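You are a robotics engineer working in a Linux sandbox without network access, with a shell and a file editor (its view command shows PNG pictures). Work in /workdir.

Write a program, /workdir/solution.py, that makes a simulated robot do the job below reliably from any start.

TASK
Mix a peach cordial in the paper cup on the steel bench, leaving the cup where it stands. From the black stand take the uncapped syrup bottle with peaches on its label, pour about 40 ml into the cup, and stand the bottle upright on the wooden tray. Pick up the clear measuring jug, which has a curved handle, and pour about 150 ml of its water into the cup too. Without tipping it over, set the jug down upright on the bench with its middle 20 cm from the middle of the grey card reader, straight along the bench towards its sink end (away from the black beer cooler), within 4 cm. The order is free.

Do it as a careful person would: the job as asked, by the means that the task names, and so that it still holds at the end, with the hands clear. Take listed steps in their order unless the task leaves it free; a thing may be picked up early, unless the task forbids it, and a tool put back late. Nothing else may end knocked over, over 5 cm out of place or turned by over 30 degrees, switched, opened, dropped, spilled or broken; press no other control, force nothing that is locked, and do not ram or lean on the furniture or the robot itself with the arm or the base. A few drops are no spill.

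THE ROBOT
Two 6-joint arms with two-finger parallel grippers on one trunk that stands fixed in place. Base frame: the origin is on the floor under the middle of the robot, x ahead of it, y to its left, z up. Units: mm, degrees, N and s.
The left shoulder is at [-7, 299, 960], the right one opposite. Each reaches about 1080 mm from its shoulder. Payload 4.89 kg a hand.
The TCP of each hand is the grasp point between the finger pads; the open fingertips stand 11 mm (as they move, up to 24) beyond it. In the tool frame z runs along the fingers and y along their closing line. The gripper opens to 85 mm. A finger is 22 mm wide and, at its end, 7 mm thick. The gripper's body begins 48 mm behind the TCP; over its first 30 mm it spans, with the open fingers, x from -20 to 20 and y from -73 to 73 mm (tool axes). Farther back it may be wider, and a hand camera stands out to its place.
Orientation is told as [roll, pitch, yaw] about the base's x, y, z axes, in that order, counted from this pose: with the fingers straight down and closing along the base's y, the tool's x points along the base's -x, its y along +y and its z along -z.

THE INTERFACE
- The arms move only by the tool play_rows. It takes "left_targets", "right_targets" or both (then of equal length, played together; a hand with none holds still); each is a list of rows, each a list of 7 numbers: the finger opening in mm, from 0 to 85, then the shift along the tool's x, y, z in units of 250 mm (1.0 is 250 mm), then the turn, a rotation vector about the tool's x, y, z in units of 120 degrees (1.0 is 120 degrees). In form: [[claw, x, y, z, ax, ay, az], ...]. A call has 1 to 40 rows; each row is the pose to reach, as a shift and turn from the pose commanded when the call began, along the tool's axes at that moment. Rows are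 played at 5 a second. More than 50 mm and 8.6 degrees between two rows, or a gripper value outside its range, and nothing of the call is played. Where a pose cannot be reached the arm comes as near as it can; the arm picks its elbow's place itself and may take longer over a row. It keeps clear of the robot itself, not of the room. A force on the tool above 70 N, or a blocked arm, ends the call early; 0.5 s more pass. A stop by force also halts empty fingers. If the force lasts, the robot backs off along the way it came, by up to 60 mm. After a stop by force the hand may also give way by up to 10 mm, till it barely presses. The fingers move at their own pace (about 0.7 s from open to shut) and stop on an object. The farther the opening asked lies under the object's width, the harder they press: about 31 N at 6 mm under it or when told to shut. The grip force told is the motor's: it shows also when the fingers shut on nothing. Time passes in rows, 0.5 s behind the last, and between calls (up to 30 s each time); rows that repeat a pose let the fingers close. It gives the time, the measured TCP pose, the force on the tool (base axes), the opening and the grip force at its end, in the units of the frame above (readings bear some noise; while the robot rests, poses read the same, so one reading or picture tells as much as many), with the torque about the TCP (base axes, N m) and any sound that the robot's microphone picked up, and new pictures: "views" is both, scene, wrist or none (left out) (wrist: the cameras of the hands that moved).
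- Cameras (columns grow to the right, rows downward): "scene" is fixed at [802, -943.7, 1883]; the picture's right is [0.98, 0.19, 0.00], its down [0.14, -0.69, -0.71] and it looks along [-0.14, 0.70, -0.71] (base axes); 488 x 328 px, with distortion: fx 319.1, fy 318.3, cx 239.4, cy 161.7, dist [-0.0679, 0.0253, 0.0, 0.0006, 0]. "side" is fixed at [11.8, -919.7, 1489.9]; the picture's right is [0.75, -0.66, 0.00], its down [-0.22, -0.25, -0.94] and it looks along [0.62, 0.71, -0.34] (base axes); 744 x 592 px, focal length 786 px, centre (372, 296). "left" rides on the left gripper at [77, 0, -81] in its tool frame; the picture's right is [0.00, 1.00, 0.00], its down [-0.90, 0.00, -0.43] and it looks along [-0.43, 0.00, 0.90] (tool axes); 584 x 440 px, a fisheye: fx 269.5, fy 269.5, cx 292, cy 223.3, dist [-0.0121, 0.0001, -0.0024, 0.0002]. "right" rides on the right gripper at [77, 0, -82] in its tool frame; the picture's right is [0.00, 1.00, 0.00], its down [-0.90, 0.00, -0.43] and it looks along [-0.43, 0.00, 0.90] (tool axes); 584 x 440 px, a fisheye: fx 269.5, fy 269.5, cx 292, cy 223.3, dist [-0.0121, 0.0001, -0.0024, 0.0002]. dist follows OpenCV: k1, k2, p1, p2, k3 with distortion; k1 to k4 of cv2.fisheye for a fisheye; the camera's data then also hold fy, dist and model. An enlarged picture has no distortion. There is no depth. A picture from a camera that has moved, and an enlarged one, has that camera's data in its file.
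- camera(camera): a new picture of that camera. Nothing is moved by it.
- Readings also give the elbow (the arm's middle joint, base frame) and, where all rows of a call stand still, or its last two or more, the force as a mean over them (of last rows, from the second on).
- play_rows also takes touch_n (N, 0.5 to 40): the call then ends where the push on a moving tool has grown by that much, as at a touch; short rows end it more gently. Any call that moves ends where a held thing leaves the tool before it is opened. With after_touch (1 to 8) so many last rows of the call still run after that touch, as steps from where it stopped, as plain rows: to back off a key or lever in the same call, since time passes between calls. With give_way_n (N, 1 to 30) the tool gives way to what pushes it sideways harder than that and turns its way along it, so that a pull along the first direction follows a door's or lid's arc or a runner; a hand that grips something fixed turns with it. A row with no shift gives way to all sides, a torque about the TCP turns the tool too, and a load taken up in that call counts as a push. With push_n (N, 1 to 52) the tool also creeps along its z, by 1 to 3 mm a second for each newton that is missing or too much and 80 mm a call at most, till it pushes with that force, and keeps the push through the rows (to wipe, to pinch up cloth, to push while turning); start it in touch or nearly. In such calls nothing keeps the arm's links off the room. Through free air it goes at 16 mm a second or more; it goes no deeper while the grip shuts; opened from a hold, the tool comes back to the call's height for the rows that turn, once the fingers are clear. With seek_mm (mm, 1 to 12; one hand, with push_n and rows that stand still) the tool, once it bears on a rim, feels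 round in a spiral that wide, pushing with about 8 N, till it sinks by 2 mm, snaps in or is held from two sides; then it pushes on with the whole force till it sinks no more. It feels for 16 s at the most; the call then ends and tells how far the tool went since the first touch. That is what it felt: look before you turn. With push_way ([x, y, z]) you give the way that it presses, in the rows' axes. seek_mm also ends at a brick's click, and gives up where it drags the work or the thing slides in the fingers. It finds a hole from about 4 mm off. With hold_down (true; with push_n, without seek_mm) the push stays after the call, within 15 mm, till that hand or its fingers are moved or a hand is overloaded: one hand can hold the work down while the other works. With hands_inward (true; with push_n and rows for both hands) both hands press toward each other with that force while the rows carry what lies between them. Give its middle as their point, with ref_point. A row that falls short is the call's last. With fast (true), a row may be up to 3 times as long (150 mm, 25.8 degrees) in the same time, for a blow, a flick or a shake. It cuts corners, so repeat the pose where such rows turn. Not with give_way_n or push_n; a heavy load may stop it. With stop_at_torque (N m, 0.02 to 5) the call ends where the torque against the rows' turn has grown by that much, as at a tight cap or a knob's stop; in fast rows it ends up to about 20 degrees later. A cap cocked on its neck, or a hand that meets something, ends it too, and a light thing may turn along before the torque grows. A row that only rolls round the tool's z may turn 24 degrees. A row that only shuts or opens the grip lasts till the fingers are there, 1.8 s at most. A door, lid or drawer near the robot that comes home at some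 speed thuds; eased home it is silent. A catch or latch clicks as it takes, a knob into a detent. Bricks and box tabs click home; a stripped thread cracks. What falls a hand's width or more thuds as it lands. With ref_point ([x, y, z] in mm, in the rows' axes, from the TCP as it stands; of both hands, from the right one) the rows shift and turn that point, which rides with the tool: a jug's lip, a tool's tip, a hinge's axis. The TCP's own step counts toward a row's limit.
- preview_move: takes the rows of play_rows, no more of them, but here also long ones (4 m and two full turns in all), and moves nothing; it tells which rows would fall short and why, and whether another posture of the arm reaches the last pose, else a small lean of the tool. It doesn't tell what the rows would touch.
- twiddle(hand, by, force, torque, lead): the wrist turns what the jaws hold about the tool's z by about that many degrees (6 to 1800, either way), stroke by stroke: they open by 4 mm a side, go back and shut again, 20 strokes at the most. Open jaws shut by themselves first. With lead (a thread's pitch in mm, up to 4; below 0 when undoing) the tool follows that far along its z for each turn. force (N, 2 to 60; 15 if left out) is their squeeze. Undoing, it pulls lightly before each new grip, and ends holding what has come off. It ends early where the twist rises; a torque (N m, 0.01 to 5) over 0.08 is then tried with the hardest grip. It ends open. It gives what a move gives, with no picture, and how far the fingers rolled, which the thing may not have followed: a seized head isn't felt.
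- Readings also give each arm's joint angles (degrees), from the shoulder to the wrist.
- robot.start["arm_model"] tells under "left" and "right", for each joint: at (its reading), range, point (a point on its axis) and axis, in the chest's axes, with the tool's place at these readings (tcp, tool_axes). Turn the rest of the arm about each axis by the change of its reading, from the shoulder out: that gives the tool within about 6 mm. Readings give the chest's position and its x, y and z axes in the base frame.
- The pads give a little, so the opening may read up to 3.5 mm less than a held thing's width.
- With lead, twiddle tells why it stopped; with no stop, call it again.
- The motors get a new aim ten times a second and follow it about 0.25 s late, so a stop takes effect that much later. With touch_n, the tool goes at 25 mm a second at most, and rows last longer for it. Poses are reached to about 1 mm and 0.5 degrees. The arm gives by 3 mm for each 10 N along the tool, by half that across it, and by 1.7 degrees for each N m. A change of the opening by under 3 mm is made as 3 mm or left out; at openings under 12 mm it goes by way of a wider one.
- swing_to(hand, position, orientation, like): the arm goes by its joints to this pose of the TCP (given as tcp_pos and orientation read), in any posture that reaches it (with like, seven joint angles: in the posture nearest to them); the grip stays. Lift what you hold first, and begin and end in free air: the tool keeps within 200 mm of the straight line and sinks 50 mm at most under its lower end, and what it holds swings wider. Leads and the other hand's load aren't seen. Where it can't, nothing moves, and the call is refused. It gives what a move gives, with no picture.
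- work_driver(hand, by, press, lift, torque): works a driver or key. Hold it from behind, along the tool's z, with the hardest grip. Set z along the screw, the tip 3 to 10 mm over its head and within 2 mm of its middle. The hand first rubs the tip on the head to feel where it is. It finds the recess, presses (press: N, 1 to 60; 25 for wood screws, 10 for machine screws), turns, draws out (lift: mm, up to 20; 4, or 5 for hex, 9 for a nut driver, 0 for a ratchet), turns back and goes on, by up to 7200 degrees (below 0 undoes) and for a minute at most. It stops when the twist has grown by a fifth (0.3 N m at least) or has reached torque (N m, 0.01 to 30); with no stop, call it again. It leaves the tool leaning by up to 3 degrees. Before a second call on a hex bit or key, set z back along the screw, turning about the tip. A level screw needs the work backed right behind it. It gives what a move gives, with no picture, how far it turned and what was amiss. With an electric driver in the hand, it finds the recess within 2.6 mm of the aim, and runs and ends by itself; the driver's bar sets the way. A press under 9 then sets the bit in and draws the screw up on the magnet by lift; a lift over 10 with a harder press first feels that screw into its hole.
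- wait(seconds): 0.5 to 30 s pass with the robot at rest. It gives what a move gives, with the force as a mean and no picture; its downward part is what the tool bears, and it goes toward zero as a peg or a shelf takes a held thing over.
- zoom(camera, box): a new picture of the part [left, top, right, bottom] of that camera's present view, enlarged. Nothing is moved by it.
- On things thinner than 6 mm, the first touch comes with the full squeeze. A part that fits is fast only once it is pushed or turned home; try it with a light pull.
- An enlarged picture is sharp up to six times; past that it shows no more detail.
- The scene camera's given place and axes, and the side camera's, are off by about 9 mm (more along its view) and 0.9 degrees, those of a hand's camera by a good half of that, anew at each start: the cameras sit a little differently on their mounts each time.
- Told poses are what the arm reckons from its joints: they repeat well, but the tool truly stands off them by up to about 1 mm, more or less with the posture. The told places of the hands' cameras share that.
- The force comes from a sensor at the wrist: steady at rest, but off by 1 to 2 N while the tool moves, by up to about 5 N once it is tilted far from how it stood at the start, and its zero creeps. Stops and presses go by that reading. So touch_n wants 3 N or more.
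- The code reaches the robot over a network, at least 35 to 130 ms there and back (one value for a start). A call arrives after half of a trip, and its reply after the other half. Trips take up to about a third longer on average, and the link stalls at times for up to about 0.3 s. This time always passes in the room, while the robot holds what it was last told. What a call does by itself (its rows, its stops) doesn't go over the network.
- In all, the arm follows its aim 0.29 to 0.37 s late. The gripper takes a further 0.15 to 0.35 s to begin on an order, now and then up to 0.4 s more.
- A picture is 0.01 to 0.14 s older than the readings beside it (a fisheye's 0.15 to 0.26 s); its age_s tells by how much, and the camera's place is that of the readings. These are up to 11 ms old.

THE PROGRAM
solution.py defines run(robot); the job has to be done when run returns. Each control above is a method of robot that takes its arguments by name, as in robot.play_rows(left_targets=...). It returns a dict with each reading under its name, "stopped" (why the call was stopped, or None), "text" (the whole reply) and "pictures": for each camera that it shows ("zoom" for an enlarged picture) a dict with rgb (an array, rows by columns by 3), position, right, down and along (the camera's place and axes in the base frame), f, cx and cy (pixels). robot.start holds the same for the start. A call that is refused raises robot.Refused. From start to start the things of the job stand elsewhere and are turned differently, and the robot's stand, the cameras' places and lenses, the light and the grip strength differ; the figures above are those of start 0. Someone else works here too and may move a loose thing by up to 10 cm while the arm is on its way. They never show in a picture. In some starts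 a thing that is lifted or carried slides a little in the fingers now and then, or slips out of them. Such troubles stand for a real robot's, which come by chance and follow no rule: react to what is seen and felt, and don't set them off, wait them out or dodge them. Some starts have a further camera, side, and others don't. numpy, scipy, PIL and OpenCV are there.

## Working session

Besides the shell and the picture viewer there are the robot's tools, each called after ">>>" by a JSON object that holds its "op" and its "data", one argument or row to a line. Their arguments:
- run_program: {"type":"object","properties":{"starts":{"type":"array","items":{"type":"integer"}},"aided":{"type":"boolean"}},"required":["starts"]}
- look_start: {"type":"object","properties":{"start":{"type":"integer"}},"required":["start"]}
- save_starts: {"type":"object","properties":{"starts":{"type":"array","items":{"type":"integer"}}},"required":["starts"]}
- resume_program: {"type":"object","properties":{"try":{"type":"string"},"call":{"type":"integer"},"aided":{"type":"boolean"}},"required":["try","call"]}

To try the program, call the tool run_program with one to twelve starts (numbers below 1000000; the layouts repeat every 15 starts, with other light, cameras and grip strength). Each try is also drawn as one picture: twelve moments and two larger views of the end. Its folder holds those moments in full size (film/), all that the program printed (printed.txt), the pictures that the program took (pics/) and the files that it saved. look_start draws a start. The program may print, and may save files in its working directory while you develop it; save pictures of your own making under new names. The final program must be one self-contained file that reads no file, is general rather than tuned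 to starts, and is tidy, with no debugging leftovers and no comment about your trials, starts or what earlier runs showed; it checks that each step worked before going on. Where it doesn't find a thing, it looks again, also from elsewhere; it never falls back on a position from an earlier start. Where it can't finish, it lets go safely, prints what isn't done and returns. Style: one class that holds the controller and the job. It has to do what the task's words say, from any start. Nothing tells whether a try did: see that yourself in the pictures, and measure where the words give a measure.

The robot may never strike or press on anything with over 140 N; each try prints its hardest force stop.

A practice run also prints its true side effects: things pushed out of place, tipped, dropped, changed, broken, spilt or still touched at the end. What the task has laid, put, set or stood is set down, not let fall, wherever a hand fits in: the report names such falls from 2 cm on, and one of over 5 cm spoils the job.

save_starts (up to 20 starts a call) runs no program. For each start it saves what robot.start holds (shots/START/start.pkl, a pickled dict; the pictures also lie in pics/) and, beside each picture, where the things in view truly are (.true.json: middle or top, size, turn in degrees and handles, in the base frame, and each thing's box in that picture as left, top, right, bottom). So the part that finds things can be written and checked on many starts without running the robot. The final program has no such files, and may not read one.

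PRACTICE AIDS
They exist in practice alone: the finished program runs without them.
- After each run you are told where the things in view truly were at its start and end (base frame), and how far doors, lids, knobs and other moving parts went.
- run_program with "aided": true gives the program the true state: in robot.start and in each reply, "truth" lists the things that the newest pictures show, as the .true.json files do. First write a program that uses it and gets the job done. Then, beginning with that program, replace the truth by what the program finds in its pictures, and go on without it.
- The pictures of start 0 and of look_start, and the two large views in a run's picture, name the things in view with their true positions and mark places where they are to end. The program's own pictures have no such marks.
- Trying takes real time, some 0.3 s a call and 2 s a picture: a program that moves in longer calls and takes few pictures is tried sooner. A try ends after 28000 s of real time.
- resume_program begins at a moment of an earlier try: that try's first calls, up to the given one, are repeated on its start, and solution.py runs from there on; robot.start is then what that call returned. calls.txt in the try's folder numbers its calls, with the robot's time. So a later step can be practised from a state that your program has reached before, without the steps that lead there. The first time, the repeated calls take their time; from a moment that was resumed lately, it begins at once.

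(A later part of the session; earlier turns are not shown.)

```bash
cd /workdir; cat > truth.py <<'E'
import json,glob,pickle,sys
def truth(s):
    T={}
    for f in glob.glob(f'shots/{s}/pics/*.true.json'):
        for t in json.load(open(f))['things']:
            T.setdefault(t['name'],t)
    return T
def start(s): return pickle.load(open(f'shots/{s}/start.pkl','rb'))
if __name__=='__main__':
  for s in range(20):
    S=start(s)
    print('==',s,list(S['pictures']),S['left_tcp_pos'],S['left_orientation'],S['right_tcp_pos'],S['right_orientation'],S['chest position'],S['pictures']['scene']['position'],S['pictures']['scene']['rgb'].shape,S['pictures']['scene']['f'],S['pictures']['left']['rgb'].shape,S['pictures']['left']['f'])
    for n,t in truth(s).items():
        print('   ',n,{k:v for k,v in t.items() if k not in('name','box')})
E
python3 truth.py
```

```text
== 0 ['scene', 'right', 'left', 'side'] [377.1, 92.2, 1253.7] [0.1, 0.1, 0.0] [355.5, -156.0, 1334.6] [0.2, 0.0, 0.0] [0.0, 0.0, 960.1] [ 802.  -943.7 1883. ] (328, 488, 3) 319.1 (440, 584, 3) 269.5
    peach syrup bottle {'centre': [766.0, 381.0, 1058.0], 'size': [77.0, 77.0, 316.0], 'yaw': -48.0, 'tilt': 0, 'foot_top_z': [900.0, 1216.0]}
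    paper cup {'centre': [699.0, 121.0, 956.0], 'size': [90.0, 88.0, 112.0], 'yaw': 103.0, 'tilt': 0, 'foot_top_z': [900.0, 1012.0]}
    serving tray {'top': [960.0, -475.0, 909.0], 'size': [328.0, 238.0], 'yaw': -90.0}
    measuring jug {'centre': [590.0, -212.0, 972.0], 'size': [173.0, 120.0, 145.0], 'yaw': 4.0, 'tilt': 0, 'foot_top_z': [900.0, 1045.0], 'handles': [[670.0, -207.0, 980.0]]}
    steel work bench {'top': [770.0, -510.0, 900.0], 'size': [1460.0, 680.0], 'yaw': -90.0}
== 1 ['scene', 'right', 'left', 'side'] [385.4, 44.8, 1222.6] [0.0, 0.0, 0.0] [377.8, -286.6, 1345.1] [0.0, 0.0, 0.0] [0.1, -0.2, 959.9] [  824.9 -1189.8  2140.1] (328, 488, 3) 396.3 (440, 584, 3) 269.5
    peach syrup bottle {'centre': [766.0, 381.0, 1058.0], 'size': [77.0, 77.0, 316.0], 'yaw': -48.0, 'tilt': 0, 'foot_top_z': [900.0, 1216.0]}
    paper cup {'centre': [690.0, 108.0, 956.0], 'size': [90.0, 88.0, 112.0], 'yaw': 79.0, 'tilt': 0, 'foot_top_z': [900.0, 1012.0]}
    serving tray {'top': [926.0, -500.0, 909.0], 'size': [328.0, 238.0], 'yaw': 0.0}
    measuring jug {'centre': [516.0, -424.0, 972.0], 'size': [173.0, 120.0, 145.0], 'yaw': 18.0, 'tilt': 0, 'foot_top_z': [900.0, 1045.0], 'handles': [[592.0, -399.0, 980.0]]}
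    steel work bench {'top': [770.0, -510.0, 900.0], 'size': [1460.0, 680.0], 'yaw': -90.0}
    card reader cancel key {'centre': [508.0, -47.0, 925.0], 'handles': [[508.0, -47.0, 926.0]], 'moves': 'slides', 'axis': [0.19, 0.0, -0.98], 'now': -0.0, 'shut_open': [0.0, 2.0]}
    card reader seven key {'centre': [525.0, -47.0, 928.0], 'handles': [[524.0, -47.0, 929.0]], 'moves': 'slides', 'axis': [0.19, 0.0, -0.98], 'now': -0.0, 'shut_open': [0.0, 2.0]}
    card reader zero key {'centre': [508.0, -63.0, 925.0], 'handles': [[508.0, -63.0, 926.0]], 'moves': 'slides', 'axis': [0.19, 0.0, -0.98], 'now': -0.0, 'shut_open': [0.0, 2.0]}
    card reader four key {'centre': [541.0, -47.0, 931.0], 'handles': [[541.0, -47.0, 932.0]], 'moves': 'slides', 'axis': [0.19, 0.0, -0.98], 'now': -0.0, 'shut_open': [0.0, 2.0]}
    card reader eight key {'centre': [525.0, -63.0, 928.0], 'handles': [[524.0, -63.0, 929.0]], 'moves': 'slides', 'axis': [0.19, 0.0, -0.98], 'now': -0.0, 'shut_open': [0.0, 2.0]}
    card reader enter key {'centre': [508.0, -80.0, 925.0], 'handles': [[508.0, -80.0, 926.0]], 'moves': 'slides', 'axis': [0.19, 0.0, -0.98], 'now': -0.0, 'shut_open': [0.0, 2.0]}
    card reader five key {'centre': [541.0, -63.0, 931.0], 'handles': [[541.0, -63.0, 932.0]], 'moves': 'slides', 'axis': [0.19, 0.0, -0.98], 'now': -0.0, 'shut_open': [0.0, 2.0]}
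    card reader one key {'centre': [557.0, -47.0, 934.0], 'handles': [[557.0, -47.0, 935.0]], 'moves': 'slides', 'axis': [0.19, 0.0, -0.98], 'now': -0.0, 'shut_open': [0.0, 2.0]}
    card reader nine key {'centre': [525.0, -80.0, 928.0], 'handles': [[524.0, -80.0, 929.0]], 'moves': 'slides', 'axis': [0.19, 0.0, -0.98], 'now': -0.0, 'shut_open': [0.0, 2.0]}
    card reader two key {'centre': [557.0, -63.0, 934.0], 'handles': [[557.0, -63.0, 935.0]], 'moves': 'slides', 'axis': [0.19, 0.0, -0.98], 'now': -0.0, 'shut_open': [0.0, 2.0]}
    card reader six key {'centre': [541.0, -80.0, 931.0], 'handles': [[541.0, -80.0, 932.0]], 'moves': 'slides', 'axis': [0.19, 0.0, -0.98], 'now': -0.0, 'shut_open': [0.0, 2.0]}
== 2 ['scene', 'right', 'left', 'side'] [452.9, 141.5, 1223.2] [0.0, -0.1, -0.1] [413.1, -232.4, 1265.7] [0.0, 0.0, -0.1] [0.1, 0.1, 960.0] [ 520.3 -734.7 1955.4] (328, 488, 3) 324.0 (440, 584, 3) 269.5
    peach syrup bottle {'centre': [766.0, 481.0, 1058.0], 'size': [77.0, 77.0, 316.0], 'yaw': -48.0, 'tilt': 0, 'foot_top_z': [900.0, 1216.0]}
    paper cup {'centre': [573.0, 78.0, 956.0], 'size': [90.0, 88.0, 112.0], 'yaw': 1.0, 'tilt': 0, 'foot_top_z': [900.0, 1012.0]}
    serving tray {'top': [998.0, -336.0, 909.0], 'size': [328.0, 238.0], 'yaw': 91.0}
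    measuring jug {'centre': [578.0, -349.0, 972.0], 'size': [173.0, 120.0, 145.0], 'yaw': 5.0, 'tilt': 0, 'foot_top_z': [900.0, 1045.0], 'handles': [[659.0, -341.0, 980.0]]}
    steel work bench {'top': [770.0, -410.0, 900.0], 'size': [1460.0, 680.0], 'yaw': -90.0}
    card reader cancel key {'centre': [514.0, -53.0, 925.0], 'handles': [[514.0, -53.0, 926.0]], 'moves': 'slides', 'axis': [0.19, 0.0, -0.98], 'now': -0.0, 'shut_open': [0.0, 2.0]}
    card reader seven key {'centre': [531.0, -53.0, 928.0], 'handles': [[530.0, -53.0, 929.0]], 'moves': 'slides', 'axis': [0.19, 0.0, -0.98], 'now': -0.0, 'shut_open': [0.0, 2.0]}
    card reader four key {'centre': [547.0, -53.0, 931.0], 'handles': [[547.0, -53.0, 932.0]], 'moves': 'slides', 'axis': [0.19, 0.0, -0.98], 'now': -0.0, 'shut_open': [0.0, 2.0]}
    card reader one key {'centre': [563.0, -53.0, 934.0], 'handles': [[563.0, -53.0, 935.0]], 'moves': 'slides', 'axis': [0.19, 0.0, -0.98], 'now': -0.0, 'shut_open': [0.0, 2.0]}
    card reader zero key {'centre': [514.0, -69.0, 925.0], 'handles': [[514.0, -69.0, 926.0]], 'moves': 'slides', 'axis': [0.19, 0.0, -0.98], 'now': -0.0, 'shut_open': [0.0, 2.0]}
    card reader eight key {'centre': [531.0, -69.0, 928.0], 'handles': [[530.0, -69.0, 929.0]], 'moves': 'slides', 'axis': [0.19, 0.0, -0.98], 'now': -0.0, 'shut_open': [0.0, 2.0]}
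    card reader five key {'centre': [547.0, -69.0, 931.0], 'handles': [[547.0, -69.0, 932.0]], 'moves': 'slides', 'axis': [0.19, 0.0, -0.98], 'now': -0.0, 'shut_open': [0.0, 2.0]}
    card reader two key {'centre': [563.0, -69.0, 934.0], 'handles': [[563.0, -69.0, 935.0]], 'moves': 'slides', 'axis': [0.19, 0.0, -0.98], 'now': -0.0, 'shut_open': [0.0, 2.0]}
    card reader enter key {'centre': [514.0, -86.0, 925.0], 'handles': [[514.0, -86.0, 926.0]], 'moves': 'slides', 'axis': [0.19, 0.0, -0.98], 'now': -0.0, 'shut_open': [0.0, 2.0]}
    card reader nine key {'centre': [531.0, -86.0, 928.0], 'handles': [[530.0, -86.0, 929.0]], 'moves': 'slides', 'axis': [0.19, 0.0, -0.98], 'now': -0.0, 'shut_open': [0.0, 2.0]}
    card reader six key {'centre': [547.0, -86.0, 931.0], 'handles': [[547.0, -86.0, 932.0]], 'moves': 'slides', 'axis': [0.19, 0.0, -0.98], 'now': -0.0, 'shut_open': [0.0, 2.0]}
== 3 ['scene', 'right', 'left', 'side'] [405.8, 589.8, 1252.3] [0.0, 0.0, 0.0] [439.4, -178.0, 1223.2] [0.0, 0.0, -0.1] [0.1, -0.0, 959.9] [ 504.  -859.5 1914.7] (328, 488, 3) 331.6 (440, 584, 3) 269.5
    peach syrup bottle {'centre': [766.0, 431.0, 1058.0], 'size': [77.0, 77.0, 316.0], 'yaw': -48.0, 'tilt': 0, 'foot_top_z': [900.0, 1216.0]}
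    paper cup {'centre': [552.0, 240.0, 956.0], 'size': [90.0, 88.0, 112.0], 'yaw': -124.0, 'tilt': 0, 'foot_top_z': [900.0, 1012.0]}
    serving tray {'top': [987.0, -404.0, 909.0], 'size': [328.0, 238.0], 'yaw': 94.0}
    measuring jug {'centre': [568.0, -338.0, 972.0], 'size': [173.0, 120.0, 145.0], 'yaw': 87.0, 'tilt': 0, 'foot_top_z': [900.0, 1045.0], 'handles': [[572.0, -258.0, 980.0]]}
    steel work bench {'top': [770.0, -460.0, 900.0], 'size': [1460.0, 680.0], 'yaw': -90.0}
    chilled water tap handle {'centre': [553.0, 598.0, 1339.0], 'handles': [[553.0, 598.0, 1355.0]], 'moves': 'turns', 'axis': [0.0, -1.0, 0.0], 'pivot': [553.0, 598.0, 1303.0], 'now': 0.0, 'shut_open': [0.0, 48.0]}
    water flow lever {'centre': [585.0, 563.0, 1274.0], 'handles': [[575.0, 562.0, 1265.0]], 'moves': 'turns', 'axis': [0.0, 1.0, 0.0], 'pivot': [592.0, 569.0, 1279.0], 'now': 80.0, 'shut_open': [0.0, 90.0]}
    beer tap handle {'centre': [553.0, 683.0, 1345.0], 'handles': [[553.0, 683.0, 1355.0]], 'moves': 'turns', 'axis': [0.0, -1.0, 0.0], 'pivot': [553.0, 683.0, 1303.0], 'now': 0.0, 'shut_open': [0.0, 48.0]}
    faceted tumbler {'centre': [546.0, 601.0, 1021.0], 'size': [83.0, 83.0, 98.0], 'yaw': -80.0, 'tilt': 0, 'foot_top_z': [972.0, 1071.0]}
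    paper towel {'centre': [569.0, 638.0, 971.0], 'corners': [[642.0, 512.0, 950.0], [642.0, 775.0, 974.0], [496.0, 775.0, 973.0], [496.0, 519.0, 947.0]], 'top_z': 975.0, 'own_corners': [[496.0, 775.0, 973.0], [496.0, 519.0, 947.0], [642.0, 512.0, 950.0], [642.0, 775.0, 974.0]], 'lies_open': 0.96}
    wooden sign holder {'centre': [304.0, 932.0, 1228.0], 'size': [82.0, 39.0, 18.0], 'yaw': -30.0, 'tilt': 0, 'foot_top_z': [1219.0, 1237.0]}
    card reader enter key {'centre': [604.0, -67.0, 925.0], 'handles': [[604.0, -67.0, 926.0]], 'moves': 'slides', 'axis': [0.19, 0.0, -0.98], 'now': -0.0, 'shut_open': [0.0, 2.0]}
    card reader nine key {'centre': [621.0, -67.0, 928.0], 'handles': [[620.0, -67.0, 929.0]], 'moves': 'slides', 'axis': [0.19, 0.0, -0.98], 'now': -0.0, 'shut_open': [0.0, 2.0]}
    card reader zero key {'centre': [604.0, -51.0, 925.0], 'handles': [[604.0, -51.0, 926.0]], 'moves': 'slides', 'axis': [0.19, 0.0, -0.98], 'now': -0.0, 'shut_open': [0.0, 2.0]}
    ham sandwich sign {'centre': [306.0, 938.0, 1289.0], 'size': [88.0, 3.0, 132.0], 'yaw': -30.0, 'tilt': 4, 'foot_top_z': [1223.0, 1355.0]}
    card reader eight key {'centre': [621.0, -51.0, 928.0], 'handles': [[620.0, -51.0, 929.0]], 'moves': 'slides', 'axis': [0.19, 0.0, -0.98], 'now': -0.0, 'shut_open': [0.0, 2.0]}
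== 4 ['scene', 'right', 'left', 'side'] [405.9, 584.1, 1246.2] [0.0, -0.1, 0.0] [497.3, -258.1, 1222.8] [0.1, 0.0, -0.1] [-0.0, 0.0, 960.0] [ 566.5 -950.9 1853.8] (328, 488, 3) 345.5 (440, 584, 3) 269.5
    peach syrup bottle {'centre': [766.0, 381.0, 1058.0], 'size': [77.0, 77.0, 316.0], 'yaw': -48.0, 'tilt': 0, 'foot_top_z': [900.0, 1216.0]}
    paper cup {'centre': [701.0, 148.0, 956.0], 'size': [90.0, 88.0, 112.0], 'yaw': -7.0, 'tilt': 0, 'foot_top_z': [900.0, 1012.0]}
    serving tray {'top': [960.0, -475.0, 909.0], 'size': [328.0, 238.0], 'yaw': -90.0}
    measuring jug {'centre': [617.0, -321.0, 972.0], 'size': [173.0, 120.0, 145.0], 'yaw': 94.0, 'tilt': 0, 'foot_top_z': [900.0, 1045.0], 'handles': [[612.0, -240.0, 980.0]]}
    steel work bench {'top': [770.0, -510.0, 900.0], 'size': [1460.0, 680.0], 'yaw': -90.0}
    chilled water tap handle {'centre': [553.0, 548.0, 1339.0], 'handles': [[553.0, 548.0, 1355.0]], 'moves': 'turns', 'axis': [0.0, -1.0, 0.0], 'pivot': [553.0, 548.0, 1303.0], 'now': 0.0, 'shut_open': [0.0, 48.0]}
    beer tap handle {'centre': [553.0, 633.0, 1345.0], 'handles': [[553.0, 633.0, 1355.0]], 'moves': 'turns', 'axis': [0.0, -1.0, 0.0], 'pivot': [553.0, 633.0, 1303.0], 'now': 0.0, 'shut_open': [0.0, 48.0]}
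    water flow lever {'centre': [586.0, 513.0, 1274.0], 'handles': [[575.0, 512.0, 1265.0]], 'moves': 'turns', 'axis': [0.0, 1.0, 0.0], 'pivot': [592.0, 519.0, 1279.0], 'now': 80.0, 'shut_open': [0.0, 90.0]}
    faceted tumbler {'centre': [546.0, 551.0, 1021.0], 'size': [83.0, 83.0, 98.0], 'yaw': -80.0, 'tilt': 0, 'foot_top_z': [972.0, 1071.0]}
    wooden sign holder {'centre': [304.0, 882.0, 1228.0], 'size': [82.0, 39.0, 18.0], 'yaw': -30.0, 'tilt': 0, 'foot_top_z': [1219.0, 1237.0]}
    paper towel {'centre': [569.0, 588.0, 971.0], 'corners': [[642.0, 462.0, 950.0], [642.0, 725.0, 974.0], [496.0, 725.0, 973.0], [496.0, 469.0, 947.0]], 'top_z': 975.0, 'own_corners': [[496.0, 725.0, 973.0], [496.0, 469.0, 947.0], [642.0, 462.0, 950.0], [642.0, 725.0, 974.0]], 'lies_open': 0.96}
    ham sandwich sign {'centre': [306.0, 888.0, 1289.0], 'size': [88.0, 3.0, 132.0], 'yaw': -30.0, 'tilt': 4, 'foot_top_z': [1223.0, 1355.0]}
    pan bagna sign {'centre': [159.0, 897.0, 1271.0], 'size': [135.0, 3.0, 96.0], 'yaw': -20.0, 'tilt': 4, 'foot_top_z': [1223.0, 1319.0]}
    tall beer glass {'centre': [688.0, 401.0, 979.0], 'size': [59.0, 59.0, 158.0], 'yaw': 75.0, 'tilt': 180, 'foot_top_z': [900.0, 1058.0]}
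== 5 ['scene', 'right', 'left', 'side'] [412.6, 577.9, 1262.0] [0.0, -0.1, 0.0] [354.6, -156.6, 1295.5] [0.1, 0.0, 0.0] [0.2, -0.0, 960.1] [ 823.8 -783.2 2010.1] (328, 488, 3) 280.3 (440, 584, 3) 269.5
    peach syrup bottle {'centre': [766.0, 381.0, 1058.0], 'size': [77.0, 77.0, 316.0], 'yaw': -48.0, 'tilt': 0, 'foot_top_z': [900.0, 1216.0]}
    paper cup {'centre': [586.0, 190.0, 956.0], 'size': [90.0, 88.0, 112.0], 'yaw': -82.0, 'tilt': 0, 'foot_top_z': [900.0, 1012.0]}
    serving tray {'top': [966.0, -410.0, 909.0], 'size': [328.0, 238.0], 'yaw': -90.0}
    measuring jug {'centre': [499.0, -366.0, 972.0], 'size': [173.0, 120.0, 145.0], 'yaw': -83.0, 'tilt': 0, 'foot_top_z': [900.0, 1045.0], 'handles': [[508.0, -445.0, 980.0]]}
    steel work bench {'top': [770.0, -510.0, 900.0], 'size': [1460.0, 680.0], 'yaw': -90.0}
    chilled water tap handle {'centre': [553.0, 548.0, 1339.0], 'handles': [[553.0, 548.0, 1355.0]], 'moves': 'turns', 'axis': [0.0, -1.0, 0.0], 'pivot': [553.0, 548.0, 1303.0], 'now': 0.0, 'shut_open': [0.0, 48.0]}
    beer tap handle {'centre': [553.0, 633.0, 1345.0], 'handles': [[553.0, 633.0, 1355.0]], 'moves': 'turns', 'axis': [0.0, -1.0, 0.0], 'pivot': [553.0, 633.0, 1303.0], 'now': 0.0, 'shut_open': [0.0, 48.0]}
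    water flow lever {'centre': [585.0, 513.0, 1274.0], 'handles': [[575.0, 512.0, 1265.0]], 'moves': 'turns', 'axis': [0.0, 1.0, 0.0], 'pivot': [592.0, 519.0, 1279.0], 'now': 80.0, 'shut_open': [0.0, 90.0]}
    faceted tumbler {'centre': [546.0, 551.0, 1021.0], 'size': [83.0, 83.0, 98.0], 'yaw': -80.0, 'tilt': 0, 'foot_top_z': [972.0, 1071.0]}
    paper towel {'centre': [569.0, 588.0, 971.0], 'corners': [[642.0, 462.0, 950.0], [642.0, 725.0, 974.0], [496.0, 725.0, 973.0], [496.0, 469.0, 947.0]], 'top_z': 975.0, 'own_corners': [[496.0, 725.0, 973.0], [496.0, 469.0, 947.0], [642.0, 462.0, 950.0], [642.0, 725.0, 974.0]], 'lies_open': 0.96}
    wooden sign holder {'centre': [157.0, 893.0, 1228.0], 'size': [90.0, 39.0, 18.0], 'yaw': -20.0, 'tilt': 0, 'foot_top_z': [1219.0, 1237.0]}
    pan bagna sign {'centre': [159.0, 897.0, 1271.0], 'size': [135.0, 3.0, 96.0], 'yaw': -20.0, 'tilt': 4, 'foot_top_z': [1223.0, 1319.0]}
    card reader enter key {'centre': [489.0, -53.0, 925.0], 'handles': [[489.0, -53.0, 926.0]], 'moves': 'slides', 'axis': [0.19, 0.0, -0.98], 'now': -0.0, 'shut_open': [0.0, 2.0]}
    card reader nine key {'centre': [506.0, -53.0, 928.0], 'handles': [[505.0, -53.0, 929.0]], 'moves': 'slides', 'axis': [0.19, 0.0, -0.98], 'now': -0.0, 'shut_open': [0.0, 2.0]}
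    card reader zero key {'centre': [489.0, -36.0, 925.0], 'handles': [[489.0, -36.0, 926.0]], 'moves': 'slides', 'axis': [0.19, 0.0, -0.98], 'now': -0.0, 'shut_open': [0.0, 2.0]}
    card reader six key {'centre': [522.0, -53.0, 931.0], 'handles': [[522.0, -53.0, 932.0]], 'moves': 'slides', 'axis': [0.19, 0.0, -0.98], 'now': -0.0, 'shut_open': [0.0, 2.0]}
== 6 ['scene', 'right', 'left', 'side'] [411.9, 571.0, 1223.2] [0.0, 0.0, 0.0] [323.7, -213.2, 1323.2] [0.0, 0.0, 0.0] [-0.1, 0.1, 960.0] [  391.7 -1018.2  1823.9] (328, 488, 3) 370.2 (440, 584, 3) 269.5
    peach syrup bottle {'centre': [766.0, 331.0, 1058.0], 'size': [77.0, 77.0, 316.0], 'yaw': -48.0, 'tilt': 0, 'foot_top_z': [900.0, 1216.0]}
< truncated lines 92-191 >
..., 'yaw': -89.0, 'tilt': 0, 'foot_top_z': [900.0, 1045.0], 'handles': [[643.0, -340.0, 980.0]]}
    steel work bench {'top': [770.0, -460.0, 900.0], 'size': [1460.0, 680.0], 'yaw': -90.0}
== 14 ['scene', 'right', 'left', 'side'] [362.9, 136.3, 1295.0] [0.0, 0.0, -0.1] [344.1, -179.4, 1299.7] [0.1, 0.0, 0.0] [0.0, 0.1, 960.0] [ 462.7 -973.9 1803.8] (328, 488, 3) 366.0 (440, 584, 3) 269.5
    peach syrup bottle {'centre': [716.0, 431.0, 1058.0], 'size': [77.0, 77.0, 316.0], 'yaw': -48.0, 'tilt': 0, 'foot_top_z': [900.0, 1216.0]}
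    paper cup {'centre': [461.0, 98.0, 956.0], 'size': [90.0, 88.0, 112.0], 'yaw': 91.0, 'tilt': 0, 'foot_top_z': [900.0, 1012.0]}
    serving tray {'top': [910.0, -425.0, 909.0], 'size': [328.0, 238.0], 'yaw': -90.0}
    measuring jug {'centre': [550.0, -214.0, 972.0], 'size': [173.0, 120.0, 145.0], 'yaw': 173.0, 'tilt': 0, 'foot_top_z': [900.0, 1045.0], 'handles': [[470.0, -204.0, 980.0]]}
    steel work bench {'top': [720.0, -460.0, 900.0], 'size': [1460.0, 680.0], 'yaw': -90.0}
    card reader enter key {'centre': [412.0, -98.0, 925.0], 'handles': [[412.0, -98.0, 926.0]], 'moves': 'slides', 'axis': [0.19, 0.0, -0.98], 'now': -0.0, 'shut_open': [0.0, 2.0]}
    card reader nine key {'centre': [429.0, -98.0, 928.0], 'handles': [[428.0, -98.0, 929.0]], 'moves': 'slides', 'axis': [0.19, 0.0, -0.98], 'now': -0.0, 'shut_open': [0.0, 2.0]}
    card reader six key {'centre': [445.0, -98.0, 931.0], 'handles': [[445.0, -98.0, 932.0]], 'moves': 'slides', 'axis': [0.19, 0.0, -0.98], 'now': -0.0, 'shut_open': [0.0, 2.0]}
    card reader three key {'centre': [461.0, -98.0, 934.0], 'handles': [[461.0, -98.0, 935.0]], 'moves': 'slides', 'axis': [0.19, 0.0, -0.98], 'now': -0.0, 'shut_open': [0.0, 2.0]}
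    card reader zero key {'centre': [412.0, -82.0, 925.0], 'handles': [[412.0, -82.0, 926.0]], 'moves': 'slides', 'axis': [0.19, 0.0, -0.98], 'now': -0.0, 'shut_open': [0.0, 2.0]}
    card reader eight key {'centre': [429.0, -82.0, 928.0], 'handles': [[428.0, -82.0, 929.0]], 'moves': 'slides', 'axis': [0.19, 0.0, -0.98], 'now': -0.0, 'shut_open': [0.0, 2.0]}
    card reader five key {'centre': [445.0, -82.0, 931.0], 'handles': [[445.0, -82.0, 932.0]], 'moves': 'slides', 'axis': [0.19, 0.0, -0.98], 'now': -0.0, 'shut_open': [0.0, 2.0]}
    card reader two key {'centre': [461.0, -82.0, 934.0], 'handles': [[461.0, -82.0, 935.0]], 'moves': 'slides', 'axis': [0.19, 0.0, -0.98], 'now': -0.0, 'shut_open': [0.0, 2.0]}
    card reader cancel key {'centre': [412.0, -65.0, 925.0], 'handles': [[412.0, -65.0, 926.0]], 'moves': 'slides', 'axis': [0.19, 0.0, -0.98], 'now': -0.0, 'shut_open': [0.0, 2.0]}
    card reader seven key {'centre': [429.0, -65.0, 928.0], 'handles': [[428.0, -65.0, 929.0]], 'moves': 'slides', 'axis': [0.19, 0.0, -0.98], 'now': -0.0, 'shut_open': [0.0, 2.0]}
    card reader four key {'centre': [445.0, -65.0, 931.0], 'handles': [[445.0, -65.0, 932.0]], 'moves': 'slides', 'axis': [0.19, 0.0, -0.98], 'now': -0.0, 'shut_open': [0.0, 2.0]}
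== 15 ['scene', 'right', 'left', 'side'] [451.6, 146.9, 1223.4] [0.0, -0.1, 0.0] [340.2, -186.0, 1331.3] [0.0, 0.0, 0.0] [0.1, -0.0, 960.0] [ 788.3 -797.6 2022.1] (328, 488, 3) 299.8 (440, 584, 3) 269.5
    peach syrup bottle {'centre': [766.0, 381.0, 1058.0], 'size': [77.0, 77.0, 316.0], 'yaw': -48.0, 'tilt': 0, 'foot_top_z': [900.0, 1216.0]}
    paper cup {'centre': [699.0, 121.0, 956.0], 'size': [90.0, 88.0, 112.0], 'yaw': 103.0, 'tilt': 0, 'foot_top_z': [900.0, 1012.0]}
    serving tray {'top': [960.0, -475.0, 909.0], 'size': [328.0, 238.0], 'yaw': -90.0}
    measuring jug {'centre': [590.0, -212.0, 972.0], 'size': [173.0, 120.0, 145.0], 'yaw': 4.0, 'tilt': 0, 'foot_top_z': [900.0, 1045.0], 'handles': [[670.0, -207.0, 980.0]]}
    steel work bench {'top': [770.0, -510.0, 900.0], 'size': [1460.0, 680.0], 'yaw': -90.0}
    card reader cancel key {'centre': [624.0, -72.0, 925.0], 'handles': [[624.0, -72.0, 926.0]], 'moves': 'slides', 'axis': [0.19, 0.0, -0.98], 'now': -0.0, 'shut_open': [0.0, 2.0]}
    card reader seven key {'centre': [641.0, -72.0, 928.0], 'handles': [[640.0, -72.0, 929.0]], 'moves': 'slides', 'axis': [0.19, 0.0, -0.98], 'now': -0.0, 'shut_open': [0.0, 2.0]}
    card reader zero key {'centre': [624.0, -88.0, 925.0], 'handles': [[624.0, -88.0, 926.0]], 'moves': 'slides', 'axis': [0.19, 0.0, -0.98], 'now': -0.0, 'shut_open': [0.0, 2.0]}
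    tall beer glass {'centre': [688.0, 401.0, 979.0], 'size': [59.0, 59.0, 158.0], 'yaw': 75.0, 'tilt': 180, 'foot_top_z': [900.0, 1058.0]}
    card reader eight key {'centre': [641.0, -88.0, 928.0], 'handles': [[640.0, -88.0, 929.0]], 'moves': 'slides', 'axis': [0.19, 0.0, -0.98], 'now': -0.0, 'shut_open': [0.0, 2.0]}
    card reader enter key {'centre': [624.0, -105.0, 925.0], 'handles': [[624.0, -105.0, 926.0]], 'moves': 'slides', 'axis': [0.19, 0.0, -0.98], 'now': -0.0, 'shut_open': [0.0, 2.0]}
    card reader five key {'centre': [657.0, -88.0, 931.0], 'handles': [[657.0, -88.0, 932.0]], 'moves': 'slides', 'axis': [0.19, 0.0, -0.98], 'now': -0.0, 'shut_open': [0.0, 2.0]}
    chilled water tap handle {'centre': [553.0, 548.0, 1339.0], 'handles': [[553.0, 548.0, 1355.0]], 'moves': 'turns', 'axis': [0.0, -1.0, 0.0], 'pivot': [553.0, 548.0, 1303.0], 'now': 0.0, 'shut_open': [0.0, 48.0]}
    card reader nine key {'centre': [641.0, -105.0, 928.0], 'handles': [[640.0, -105.0, 929.0]], 'moves': 'slides', 'axis': [0.19, 0.0, -0.98], 'now': -0.0, 'shut_open': [0.0, 2.0]}
    card reader six key {'centre': [657.0, -105.0, 931.0], 'handles': [[657.0, -105.0, 932.0]], 'moves': 'slides', 'axis': [0.19, 0.0, -0.98], 'now': -0.0, 'shut_open': [0.0, 2.0]}
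== 16 ['scene', 'right', 'left', 'side'] [373.5, 106.2, 1269.4] [0.0, 0.1, 0.1] [383.5, -279.0, 1342.2] [0.0, 0.0, 0.0] [-0.1, 0.1, 960.0] [ 747.8 -851.2 1990.3] (328, 488, 3) 293.8 (440, 584, 3) 269.5
    peach syrup bottle {'centre': [766.0, 381.0, 1058.0], 'size': [77.0, 77.0, 316.0], 'yaw': -48.0, 'tilt': 0, 'foot_top_z': [900.0, 1216.0]}
    paper cup {'centre': [690.0, 108.0, 956.0], 'size': [90.0, 88.0, 112.0], 'yaw': 79.0, 'tilt': 0, 'foot_top_z': [900.0, 1012.0]}
    serving tray {'top': [926.0, -500.0, 909.0], 'size': [328.0, 238.0], 'yaw': 0.0}
    measuring jug {'centre': [516.0, -424.0, 972.0], 'size': [173.0, 120.0, 145.0], 'yaw': 18.0, 'tilt': 0, 'foot_top_z': [900.0, 1045.0], 'handles': [[592.0, -399.0, 980.0]]}
    steel work bench {'top': [770.0, -510.0, 900.0], 'size': [1460.0, 680.0], 'yaw': -90.0}
    card reader cancel key {'centre': [508.0, -47.0, 925.0], 'handles': [[508.0, -46.0, 926.0]], 'moves': 'slides', 'axis': [0.19, 0.0, -0.98], 'now': -0.0, 'shut_open': [0.0, 2.0]}
    card reader seven key {'centre': [525.0, -47.0, 928.0], 'handles': [[524.0, -46.0, 929.0]], 'moves': 'slides', 'axis': [0.19, 0.0, -0.98], 'now': -0.0, 'shut_open': [0.0, 2.0]}
    card reader zero key {'centre': [508.0, -63.0, 925.0], 'handles': [[508.0, -63.0, 926.0]], 'moves': 'slides', 'axis': [0.19, 0.0, -0.98], 'now': -0.0, 'shut_open': [0.0, 2.0]}
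    card reader four key {'centre': [541.0, -47.0, 931.0], 'handles': [[541.0, -46.0, 932.0]], 'moves': 'slides', 'axis': [0.19, 0.0, -0.98], 'now': -0.0, 'shut_open': [0.0, 2.0]}
    card reader eight key {'centre': [525.0, -63.0, 928.0], 'handles': [[524.0, -63.0, 929.0]], 'moves': 'slides', 'axis': [0.19, 0.0, -0.98], 'now': -0.0, 'shut_open': [0.0, 2.0]}
    card reader one key {'centre': [557.0, -47.0, 934.0], 'handles': [[557.0, -46.0, 935.0]], 'moves': 'slides', 'axis': [0.19, 0.0, -0.98], 'now': -0.0, 'shut_open': [0.0, 2.0]}
    card reader five key {'centre': [541.0, -63.0, 931.0], 'handles': [[541.0, -63.0, 932.0]], 'moves': 'slides', 'axis': [0.19, 0.0, -0.98], 'now': -0.0, 'shut_open': [0.0, 2.0]}
    card reader enter key {'centre': [508.0, -80.0, 925.0], 'handles': [[508.0, -79.0, 926.0]], 'moves': 'slides', 'axis': [0.19, 0.0, -0.98], 'now': -0.0, 'shut_open': [0.0, 2.0]}
    card reader nine key {'centre': [525.0, -80.0, 928.0], 'handles': [[524.0, -79.0, 929.0]], 'moves': 'slides', 'axis': [0.19, 0.0, -0.98], 'now': -0.0, 'shut_open': [0.0, 2.0]}
    card reader two key {'centre': [557.0, -63.0, 934.0], 'handles': [[557.0, -63.0, 935.0]], 'moves': 'slides', 'axis': [0.19, 0.0, -0.98], 'now': -0.0, 'shut_open': [0.0, 2.0]}
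    card reader six key {'centre': [541.0, -80.0, 931.0], 'handles': [[541.0, -79.0, 932.0]], 'moves': 'slides', 'axis': [0.19, 0.0, -0.98], 'now': -0.0, 'shut_open': [0.0, 2.0]}
== 17 ['scene', 'right', 'left', 'side'] [448.7, 153.8, 1223.1] [0.0, 0.0, 0.0] [500.2, -253.3, 1223.3] [0.1, -0.1, 0.0] [0.1, 0.1, 960.0] [ -31.7 -620.  1688.5] (328, 488, 3) 379.9 (440, 584, 3) 269.5
    peach syrup bottle {'centre': [766.0, 481.0, 1058.0], 'size': [77.0, 77.0, 316.0], 'yaw': -48.0, 'tilt': 0, 'foot_top_z': [900.0, 1216.0]}
    paper cup {'centre': [573.0, 78.0, 956.0], 'size': [90.0, 88.0, 112.0], 'yaw': 1.0, 'tilt': 0, 'foot_top_z': [900.0, 1012.0]}
    serving tray {'top': [998.0, -336.0, 909.0], 'size': [328.0, 238.0], 'yaw': 91.0}
    measuring jug {'centre': [578.0, -349.0, 972.0], 'size': [173.0, 120.0, 145.0], 'yaw': 5.0, 'tilt': 0, 'foot_top_z': [900.0, 1045.0], 'handles': [[659.0, -341.0, 980.0]]}
    steel work bench {'top': [770.0, -410.0, 900.0], 'size': [1460.0, 680.0], 'yaw': -90.0}
    card reader three key {'centre': [563.0, -86.0, 934.0], 'handles': [[563.0, -86.0, 935.0]], 'moves': 'slides', 'axis': [0.19, 0.0, -0.98], 'now': -0.0, 'shut_open': [0.0, 2.0]}
    card reader six key {'centre': [547.0, -86.0, 931.0], 'handles': [[547.0, -86.0, 932.0]], 'moves': 'slides', 'axis': [0.19, 0.0, -0.98], 'now': -0.0, 'shut_open': [0.0, 2.0]}
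    card reader nine key {'centre': [531.0, -86.0, 928.0], 'handles': [[530.0, -86.0, 929.0]], 'moves': 'slides', 'axis': [0.19, 0.0, -0.98], 'now': -0.0, 'shut_open': [0.0, 2.0]}
    card reader enter key {'centre': [514.0, -86.0, 925.0], 'handles': [[514.0, -86.0, 926.0]], 'moves': 'slides', 'axis': [0.19, 0.0, -0.98], 'now': -0.0, 'shut_open': [0.0, 2.0]}
    card reader two key {'centre': [563.0, -69.0, 934.0], 'handles': [[563.0, -69.0, 935.0]], 'moves': 'slides', 'axis': [0.19, 0.0, -0.98], 'now': -0.0, 'shut_open': [0.0, 2.0]}
    card reader five key {'centre': [547.0, -69.0, 931.0], 'handles': [[547.0, -69.0, 932.0]], 'moves': 'slides', 'axis': [0.19, 0.0, -0.98], 'now': -0.0, 'shut_open': [0.0, 2.0]}
    card reader eight key {'centre': [531.0, -69.0, 928.0], 'handles': [[530.0, -69.0, 929.0]], 'moves': 'slides', 'axis': [0.19, 0.0, -0.98], 'now': -0.0, 'shut_open': [0.0, 2.0]}
    card reader zero key {'centre': [514.0, -69.0, 925.0], 'handles': [[514.0, -69.0, 926.0]], 'moves': 'slides', 'axis': [0.19, 0.0, -0.98], 'now': -0.0, 'shut_open': [0.0, 2.0]}
    card reader one key {'centre': [563.0, -53.0, 934.0], 'handles': [[563.0, -53.0, 935.0]], 'moves': 'slides', 'axis': [0.19, 0.0, -0.98], 'now': -0.0, 'shut_open': [0.0, 2.0]}
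    card reader four key {'centre': [547.0, -53.0, 931.0], 'handles': [[547.0, -53.0, 932.0]], 'moves': 'slides', 'axis': [0.19, 0.0, -0.98], 'now': -0.0, 'shut_open': [0.0, 2.0]}
    card reader seven key {'centre': [531.0, -53.0, 928.0], 'handles': [[530.0, -53.0, 929.0]], 'moves': 'slides', 'axis': [0.19, 0.0, -0.98], 'now': -0.0, 'shut_open': [0.0, 2.0]}
== 18 ['scene', 'right', 'left', 'side'] [458.2, 122.2, 1223.1] [0.0, 0.0, -0.1] [436.5, -187.2, 1259.9] [0.1, -0.3, 0.2] [-0.1, -0.3, 960.0] [  650.5 -1340.8  1875.7] (328, 488, 3) 411.8 (440, 584, 3) 269.5
    peach syrup bottle {'centre': [766.0, 431.0, 1058.0], 'size': [77.0, 77.0, 316.0], 'yaw': -48.0, 'tilt': 0, 'foot_top_z': [900.0, 1216.0]}
    paper cup {'centre': [552.0, 240.0, 956.0], 'size': [90.0, 88.0, 112.0], 'yaw': -124.0, 'tilt': 0, 'foot_top_z': [900.0, 1012.0]}
    serving tray {'top': [987.0, -404.0, 909.0], 'size': [328.0, 238.0], 'yaw': 94.0}
    measuring jug {'centre': [568.0, -339.0, 972.0], 'size': [173.0, 120.0, 145.0], 'yaw': 87.0, 'tilt': 0, 'foot_top_z': [900.0, 1045.0], 'handles': [[572.0, -258.0, 980.0]]}
    steel work bench {'top': [770.0, -460.0, 900.0], 'size': [1460.0, 680.0], 'yaw': -90.0}
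    card reader cancel key {'centre': [604.0, -35.0, 925.0], 'handles': [[604.0, -35.0, 926.0]], 'moves': 'slides', 'axis': [0.19, 0.0, -0.98], 'now': -0.0, 'shut_open': [0.0, 2.0]}
    card reader seven key {'centre': [621.0, -35.0, 928.0], 'handles': [[620.0, -35.0, 929.0]], 'moves': 'slides', 'axis': [0.19, 0.0, -0.98], 'now': -0.0, 'shut_open': [0.0, 2.0]}
    card reader zero key {'centre': [604.0, -51.0, 925.0], 'handles': [[604.0, -51.0, 926.0]], 'moves': 'slides', 'axis': [0.19, 0.0, -0.98], 'now': -0.0, 'shut_open': [0.0, 2.0]}
    card reader four key {'centre': [637.0, -35.0, 931.0], 'handles': [[637.0, -35.0, 932.0]], 'moves': 'slides', 'axis': [0.19, 0.0, -0.98], 'now': -0.0, 'shut_open': [0.0, 2.0]}
    card reader eight key {'centre': [621.0, -51.0, 928.0], 'handles': [[620.0, -51.0, 929.0]], 'moves': 'slides', 'axis': [0.19, 0.0, -0.98], 'now': -0.0, 'shut_open': [0.0, 2.0]}
    card reader one key {'centre': [653.0, -35.0, 934.0], 'handles': [[653.0, -35.0, 935.0]], 'moves': 'slides', 'axis': [0.19, 0.0, -0.98], 'now': -0.0, 'shut_open': [0.0, 2.0]}
    card reader enter key {'centre': [604.0, -68.0, 925.0], 'handles': [[604.0, -68.0, 926.0]], 'moves': 'slides', 'axis': [0.19, 0.0, -0.98], 'now': -0.0, 'shut_open': [0.0, 2.0]}
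    card reader five key {'centre': [637.0, -51.0, 931.0], 'handles': [[637.0, -51.0, 932.0]], 'moves': 'slides', 'axis': [0.19, 0.0, -0.98], 'now': -0.0, 'shut_open': [0.0, 2.0]}
    card reader nine key {'centre': [621.0, -68.0, 928.0], 'handles': [[620.0, -68.0, 929.0]], 'moves': 'slides', 'axis': [0.19, 0.0, -0.98], 'now': -0.0, 'shut_open': [0.0, 2.0]}
    card reader two key {'centre': [653.0, -51.0, 934.0], 'handles': [[653.0, -51.0, 935.0]], 'moves': 'slides', 'axis': [0.19, 0.0, -0.98], 'now': -0.0, 'shut_open': [0.0, 2.0]}
    card reader six key {'centre': [637.0, -68.0, 931.0], 'handles': [[637.0, -68.0, 932.0]], 'moves': 'slides', 'axis': [0.19, 0.0, -0.98], 'now': -0.0, 'shut_open': [0.0, 2.0]}
== 19 ['scene', 'right', 'left', 'side'] [377.7, 90.9, 1273.4] [0.1, -0.1, -0.1] [399.6, -255.2, 1271.9] [0.0, 0.0, 0.0] [-0.0, 0.1, 960.0] [  717.9 -1072.   1695.9] (328, 488, 3) 351.6 (440, 584, 3) 269.5
    peach syrup bottle {'centre': [766.0, 381.0, 1058.0], 'size': [77.0, 77.0, 316.0], 'yaw': -48.0, 'tilt': 0, 'foot_top_z': [900.0, 1216.0]}
    paper cup {'centre': [701.0, 148.0, 956.0], 'size': [90.0, 88.0, 112.0], 'yaw': -7.0, 'tilt': 0, 'foot_top_z': [900.0, 1012.0]}
    serving tray {'top': [960.0, -475.0, 909.0], 'size': [328.0, 238.0], 'yaw': -90.0}
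    measuring jug {'centre': [617.0, -321.0, 972.0], 'size': [173.0, 120.0, 145.0], 'yaw': 94.0, 'tilt': 0, 'foot_top_z': [900.0, 1045.0], 'handles': [[612.0, -240.0, 980.0]]}
    steel work bench {'top': [770.0, -510.0, 900.0], 'size': [1460.0, 680.0], 'yaw': -90.0}
```

```bash
cd /workdir; mkdir -p v; cat > mont.py <<'E'
import cv2,numpy as np,sys
def mont(files,out,cols,w=None):
    ims=[cv2.imread(f) if isinstance(f,str) else f for f in files]
    ims=[i for i in ims if i is not None]
    if w: ims=[cv2.resize(i,(w,int(i.shape[0]*w/i.shape[1])),interpolation=cv2.INTER_AREA if w<i.shape[1] else cv2.INTER_CUBIC) for i in ims]
    H=max(i.shape[0] for i in ims);W=max(i.shape[1] for i in ims)
    rows=(len(ims)+cols-1)//cols
    o=np.zeros((H*rows,W*cols,3),np.uint8)
    for k,i in enumerate(ims):
        o[(k//cols)*H:(k//cols)*H+i.shape[0],(k%cols)*W:(k%cols)*W+i.shape[1]]=i
    cv2.imwrite(out,o)
if __name__=='__main__':
    mont(sys.argv[4:],sys.argv[1],int(sys.argv[2]),int(sys.argv[3]))
E
python3 mont.py v/a.png 4 488 $(for i in $(seq 0 15); do echo shots/$i/pics/000_scene.png; done)
python3 mont.py v/b.png 3 640 $(for i in $(seq 0 8); do echo shots/$i/pics/000_side.png; done)
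```

```text
(no output)
```

```bash
cd /workdir; python3 - <<'E'
from truth import *
for s in range(20):
    S=start(s);T=truth(s)
    g=lambda n,k: T[n][k] if n in T else None
    key=[(n,t['centre']) for n,t in T.items() if 'five' in n or 'eight' in n or 'zero' in n][:1]
    print(s,'side' in S['pictures'],'L',[round(x) for x in S['left_tcp_pos']],'R',[round(x) for x in S['right_tcp_pos']],'bot',g('peach syrup bottle','centre')[:2],g('peach syrup bottle','yaw'),'cup',g('paper cup','centre')[:2],'jug',g('measuring jug','centre')[:2],g('measuring jug','yaw'),'tray',g('serving tray','top')[:2],g('serving tray','yaw'),'bench',g('steel work bench','top')[:2],g('steel work bench','yaw'),key)
E
```

```text
0 True L [377, 92, 1254] R [356, -156, 1335] bot [766.0, 381.0] -48.0 cup [699.0, 121.0] jug [590.0, -212.0] 4.0 tray [960.0, -475.0] -90.0 bench [770.0, -510.0] -90.0 []
1 True L [385, 45, 1223] R [378, -287, 1345] bot [766.0, 381.0] -48.0 cup [690.0, 108.0] jug [516.0, -424.0] 18.0 tray [926.0, -500.0] 0.0 bench [770.0, -510.0] -90.0 [('card reader zero key', [508.0, -63.0, 925.0])]
2 True L [453, 142, 1223] R [413, -232, 1266] bot [766.0, 481.0] -48.0 cup [573.0, 78.0] jug [578.0, -349.0] 5.0 tray [998.0, -336.0] 91.0 bench [770.0, -410.0] -90.0 [('card reader zero key', [514.0, -69.0, 925.0])]
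3 True L [406, 590, 1252] R [439, -178, 1223] bot [766.0, 431.0] -48.0 cup [552.0, 240.0] jug [568.0, -338.0] 87.0 tray [987.0, -404.0] 94.0 bench [770.0, -460.0] -90.0 [('card reader zero key', [604.0, -51.0, 925.0])]
4 True L [406, 584, 1246] R [497, -258, 1223] bot [766.0, 381.0] -48.0 cup [701.0, 148.0] jug [617.0, -321.0] 94.0 tray [960.0, -475.0] -90.0 bench [770.0, -510.0] -90.0 []
5 True L [413, 578, 1262] R [355, -157, 1296] bot [766.0, 381.0] -48.0 cup [586.0, 190.0] jug [499.0, -366.0] -83.0 tray [966.0, -410.0] -90.0 bench [770.0, -510.0] -90.0 [('card reader zero key', [489.0, -36.0, 925.0])]
6 True L [412, 571, 1223] R [324, -213, 1323] bot [766.0, 331.0] -48.0 cup [538.0, 152.0] jug [554.0, -199.0] -120.0 tray [917.0, -541.0] -170.0 bench [770.0, -560.0] -90.0 []
7 True L [383, 61, 1246] R [330, -203, 1319] bot [766.0, 331.0] -48.0 cup [531.0, 121.0] jug [590.0, -496.0] -174.0 tray [960.0, -525.0] -90.0 bench [770.0, -560.0] -90.0 []
8 True L [383, 61, 1223] R [338, -190, 1323] bot [716.0, 381.0] -48.0 cup [433.0, -50.0] jug [603.0, -463.0] 95.0 tray [925.0, -469.0] 87.0 bench [720.0, -510.0] -90.0 [('card reader zero key', [531.0, 171.0, 925.0])]
9 True L [358, 150, 1324] R [359, -148, 1270] bot [766.0, 381.0] -48.0 cup [568.0, 183.0] jug [624.0, -334.0] -82.0 tray [934.0, -456.0] -11.0 bench [770.0, -510.0] -90.0 []
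10 True L [449, 152, 1245] R [328, -207, 1304] bot [616.0, 431.0] -48.0 cup [373.0, 69.0] jug [539.0, -344.0] 98.0 tray [813.0, -360.0] -91.0 bench [620.0, -460.0] -90.0 [('card reader zero key', [606.0, 145.0, 925.0])]
11 True L [386, 35, 1268] R [403, -250, 1268] bot [766.0, 381.0] -48.0 cup [616.0, 80.0] jug [564.0, -470.0] 5.0 tray [960.0, -475.0] -90.0 bench [770.0, -510.0] -90.0 [('card reader zero key', [555.0, -229.0, 925.0])]
12 True L [385, 49, 1223] R [394, -264, 1298] bot [766.0, 331.0] -48.0 cup [724.0, 96.0] jug [516.0, -382.0] 7.0 tray [884.0, -513.0] 90.0 bench [770.0, -560.0] -90.0 [('card reader zero key', [517.0, -58.0, 925.0])]
13 True L [367, 126, 1316] R [359, -147, 1315] bot [766.0, 431.0] -48.0 cup [595.0, 246.0] jug [642.0, -260.0] -89.0 tray [926.0, -366.0] 96.0 bench [770.0, -460.0] -90.0 []
14 True L [363, 136, 1295] R [344, -179, 1300] bot [716.0, 431.0] -48.0 cup [461.0, 98.0] jug [550.0, -214.0] 173.0 tray [910.0, -425.0] -90.0 bench [720.0, -460.0] -90.0 [('card reader zero key', [412.0, -82.0, 925.0])]
15 True L [452, 147, 1223] R [340, -186, 1331] bot [766.0, 381.0] -48.0 cup [699.0, 121.0] jug [590.0, -212.0] 4.0 tray [960.0, -475.0] -90.0 bench [770.0, -510.0] -90.0 [('card reader zero key', [624.0, -88.0, 925.0])]
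16 True L [374, 106, 1269] R [384, -279, 1342] bot [766.0, 381.0] -48.0 cup [690.0, 108.0] jug [516.0, -424.0] 18.0 tray [926.0, -500.0] 0.0 bench [770.0, -510.0] -90.0 [('card reader zero key', [508.0, -63.0, 925.0])]
17 True L [449, 154, 1223] R [500, -253, 1223] bot [766.0, 481.0] -48.0 cup [573.0, 78.0] jug [578.0, -349.0] 5.0 tray [998.0, -336.0] 91.0 bench [770.0, -410.0] -90.0 [('card reader five key', [547.0, -69.0, 931.0])]
18 True L [458, 122, 1223] R [436, -187, 1260] bot [766.0, 431.0] -48.0 cup [552.0, 240.0] jug [568.0, -339.0] 87.0 tray [987.0, -404.0] 94.0 bench [770.0, -460.0] -90.0 [('card reader zero key', [604.0, -51.0, 925.0])]
19 True L [378, 91, 1273] R [400, -255, 1272] bot [766.0, 381.0] -48.0 cup [701.0, 148.0] jug [617.0, -321.0] 94.0 tray [960.0, -475.0] -90.0 bench [770.0, -510.0] -90.0 []
```

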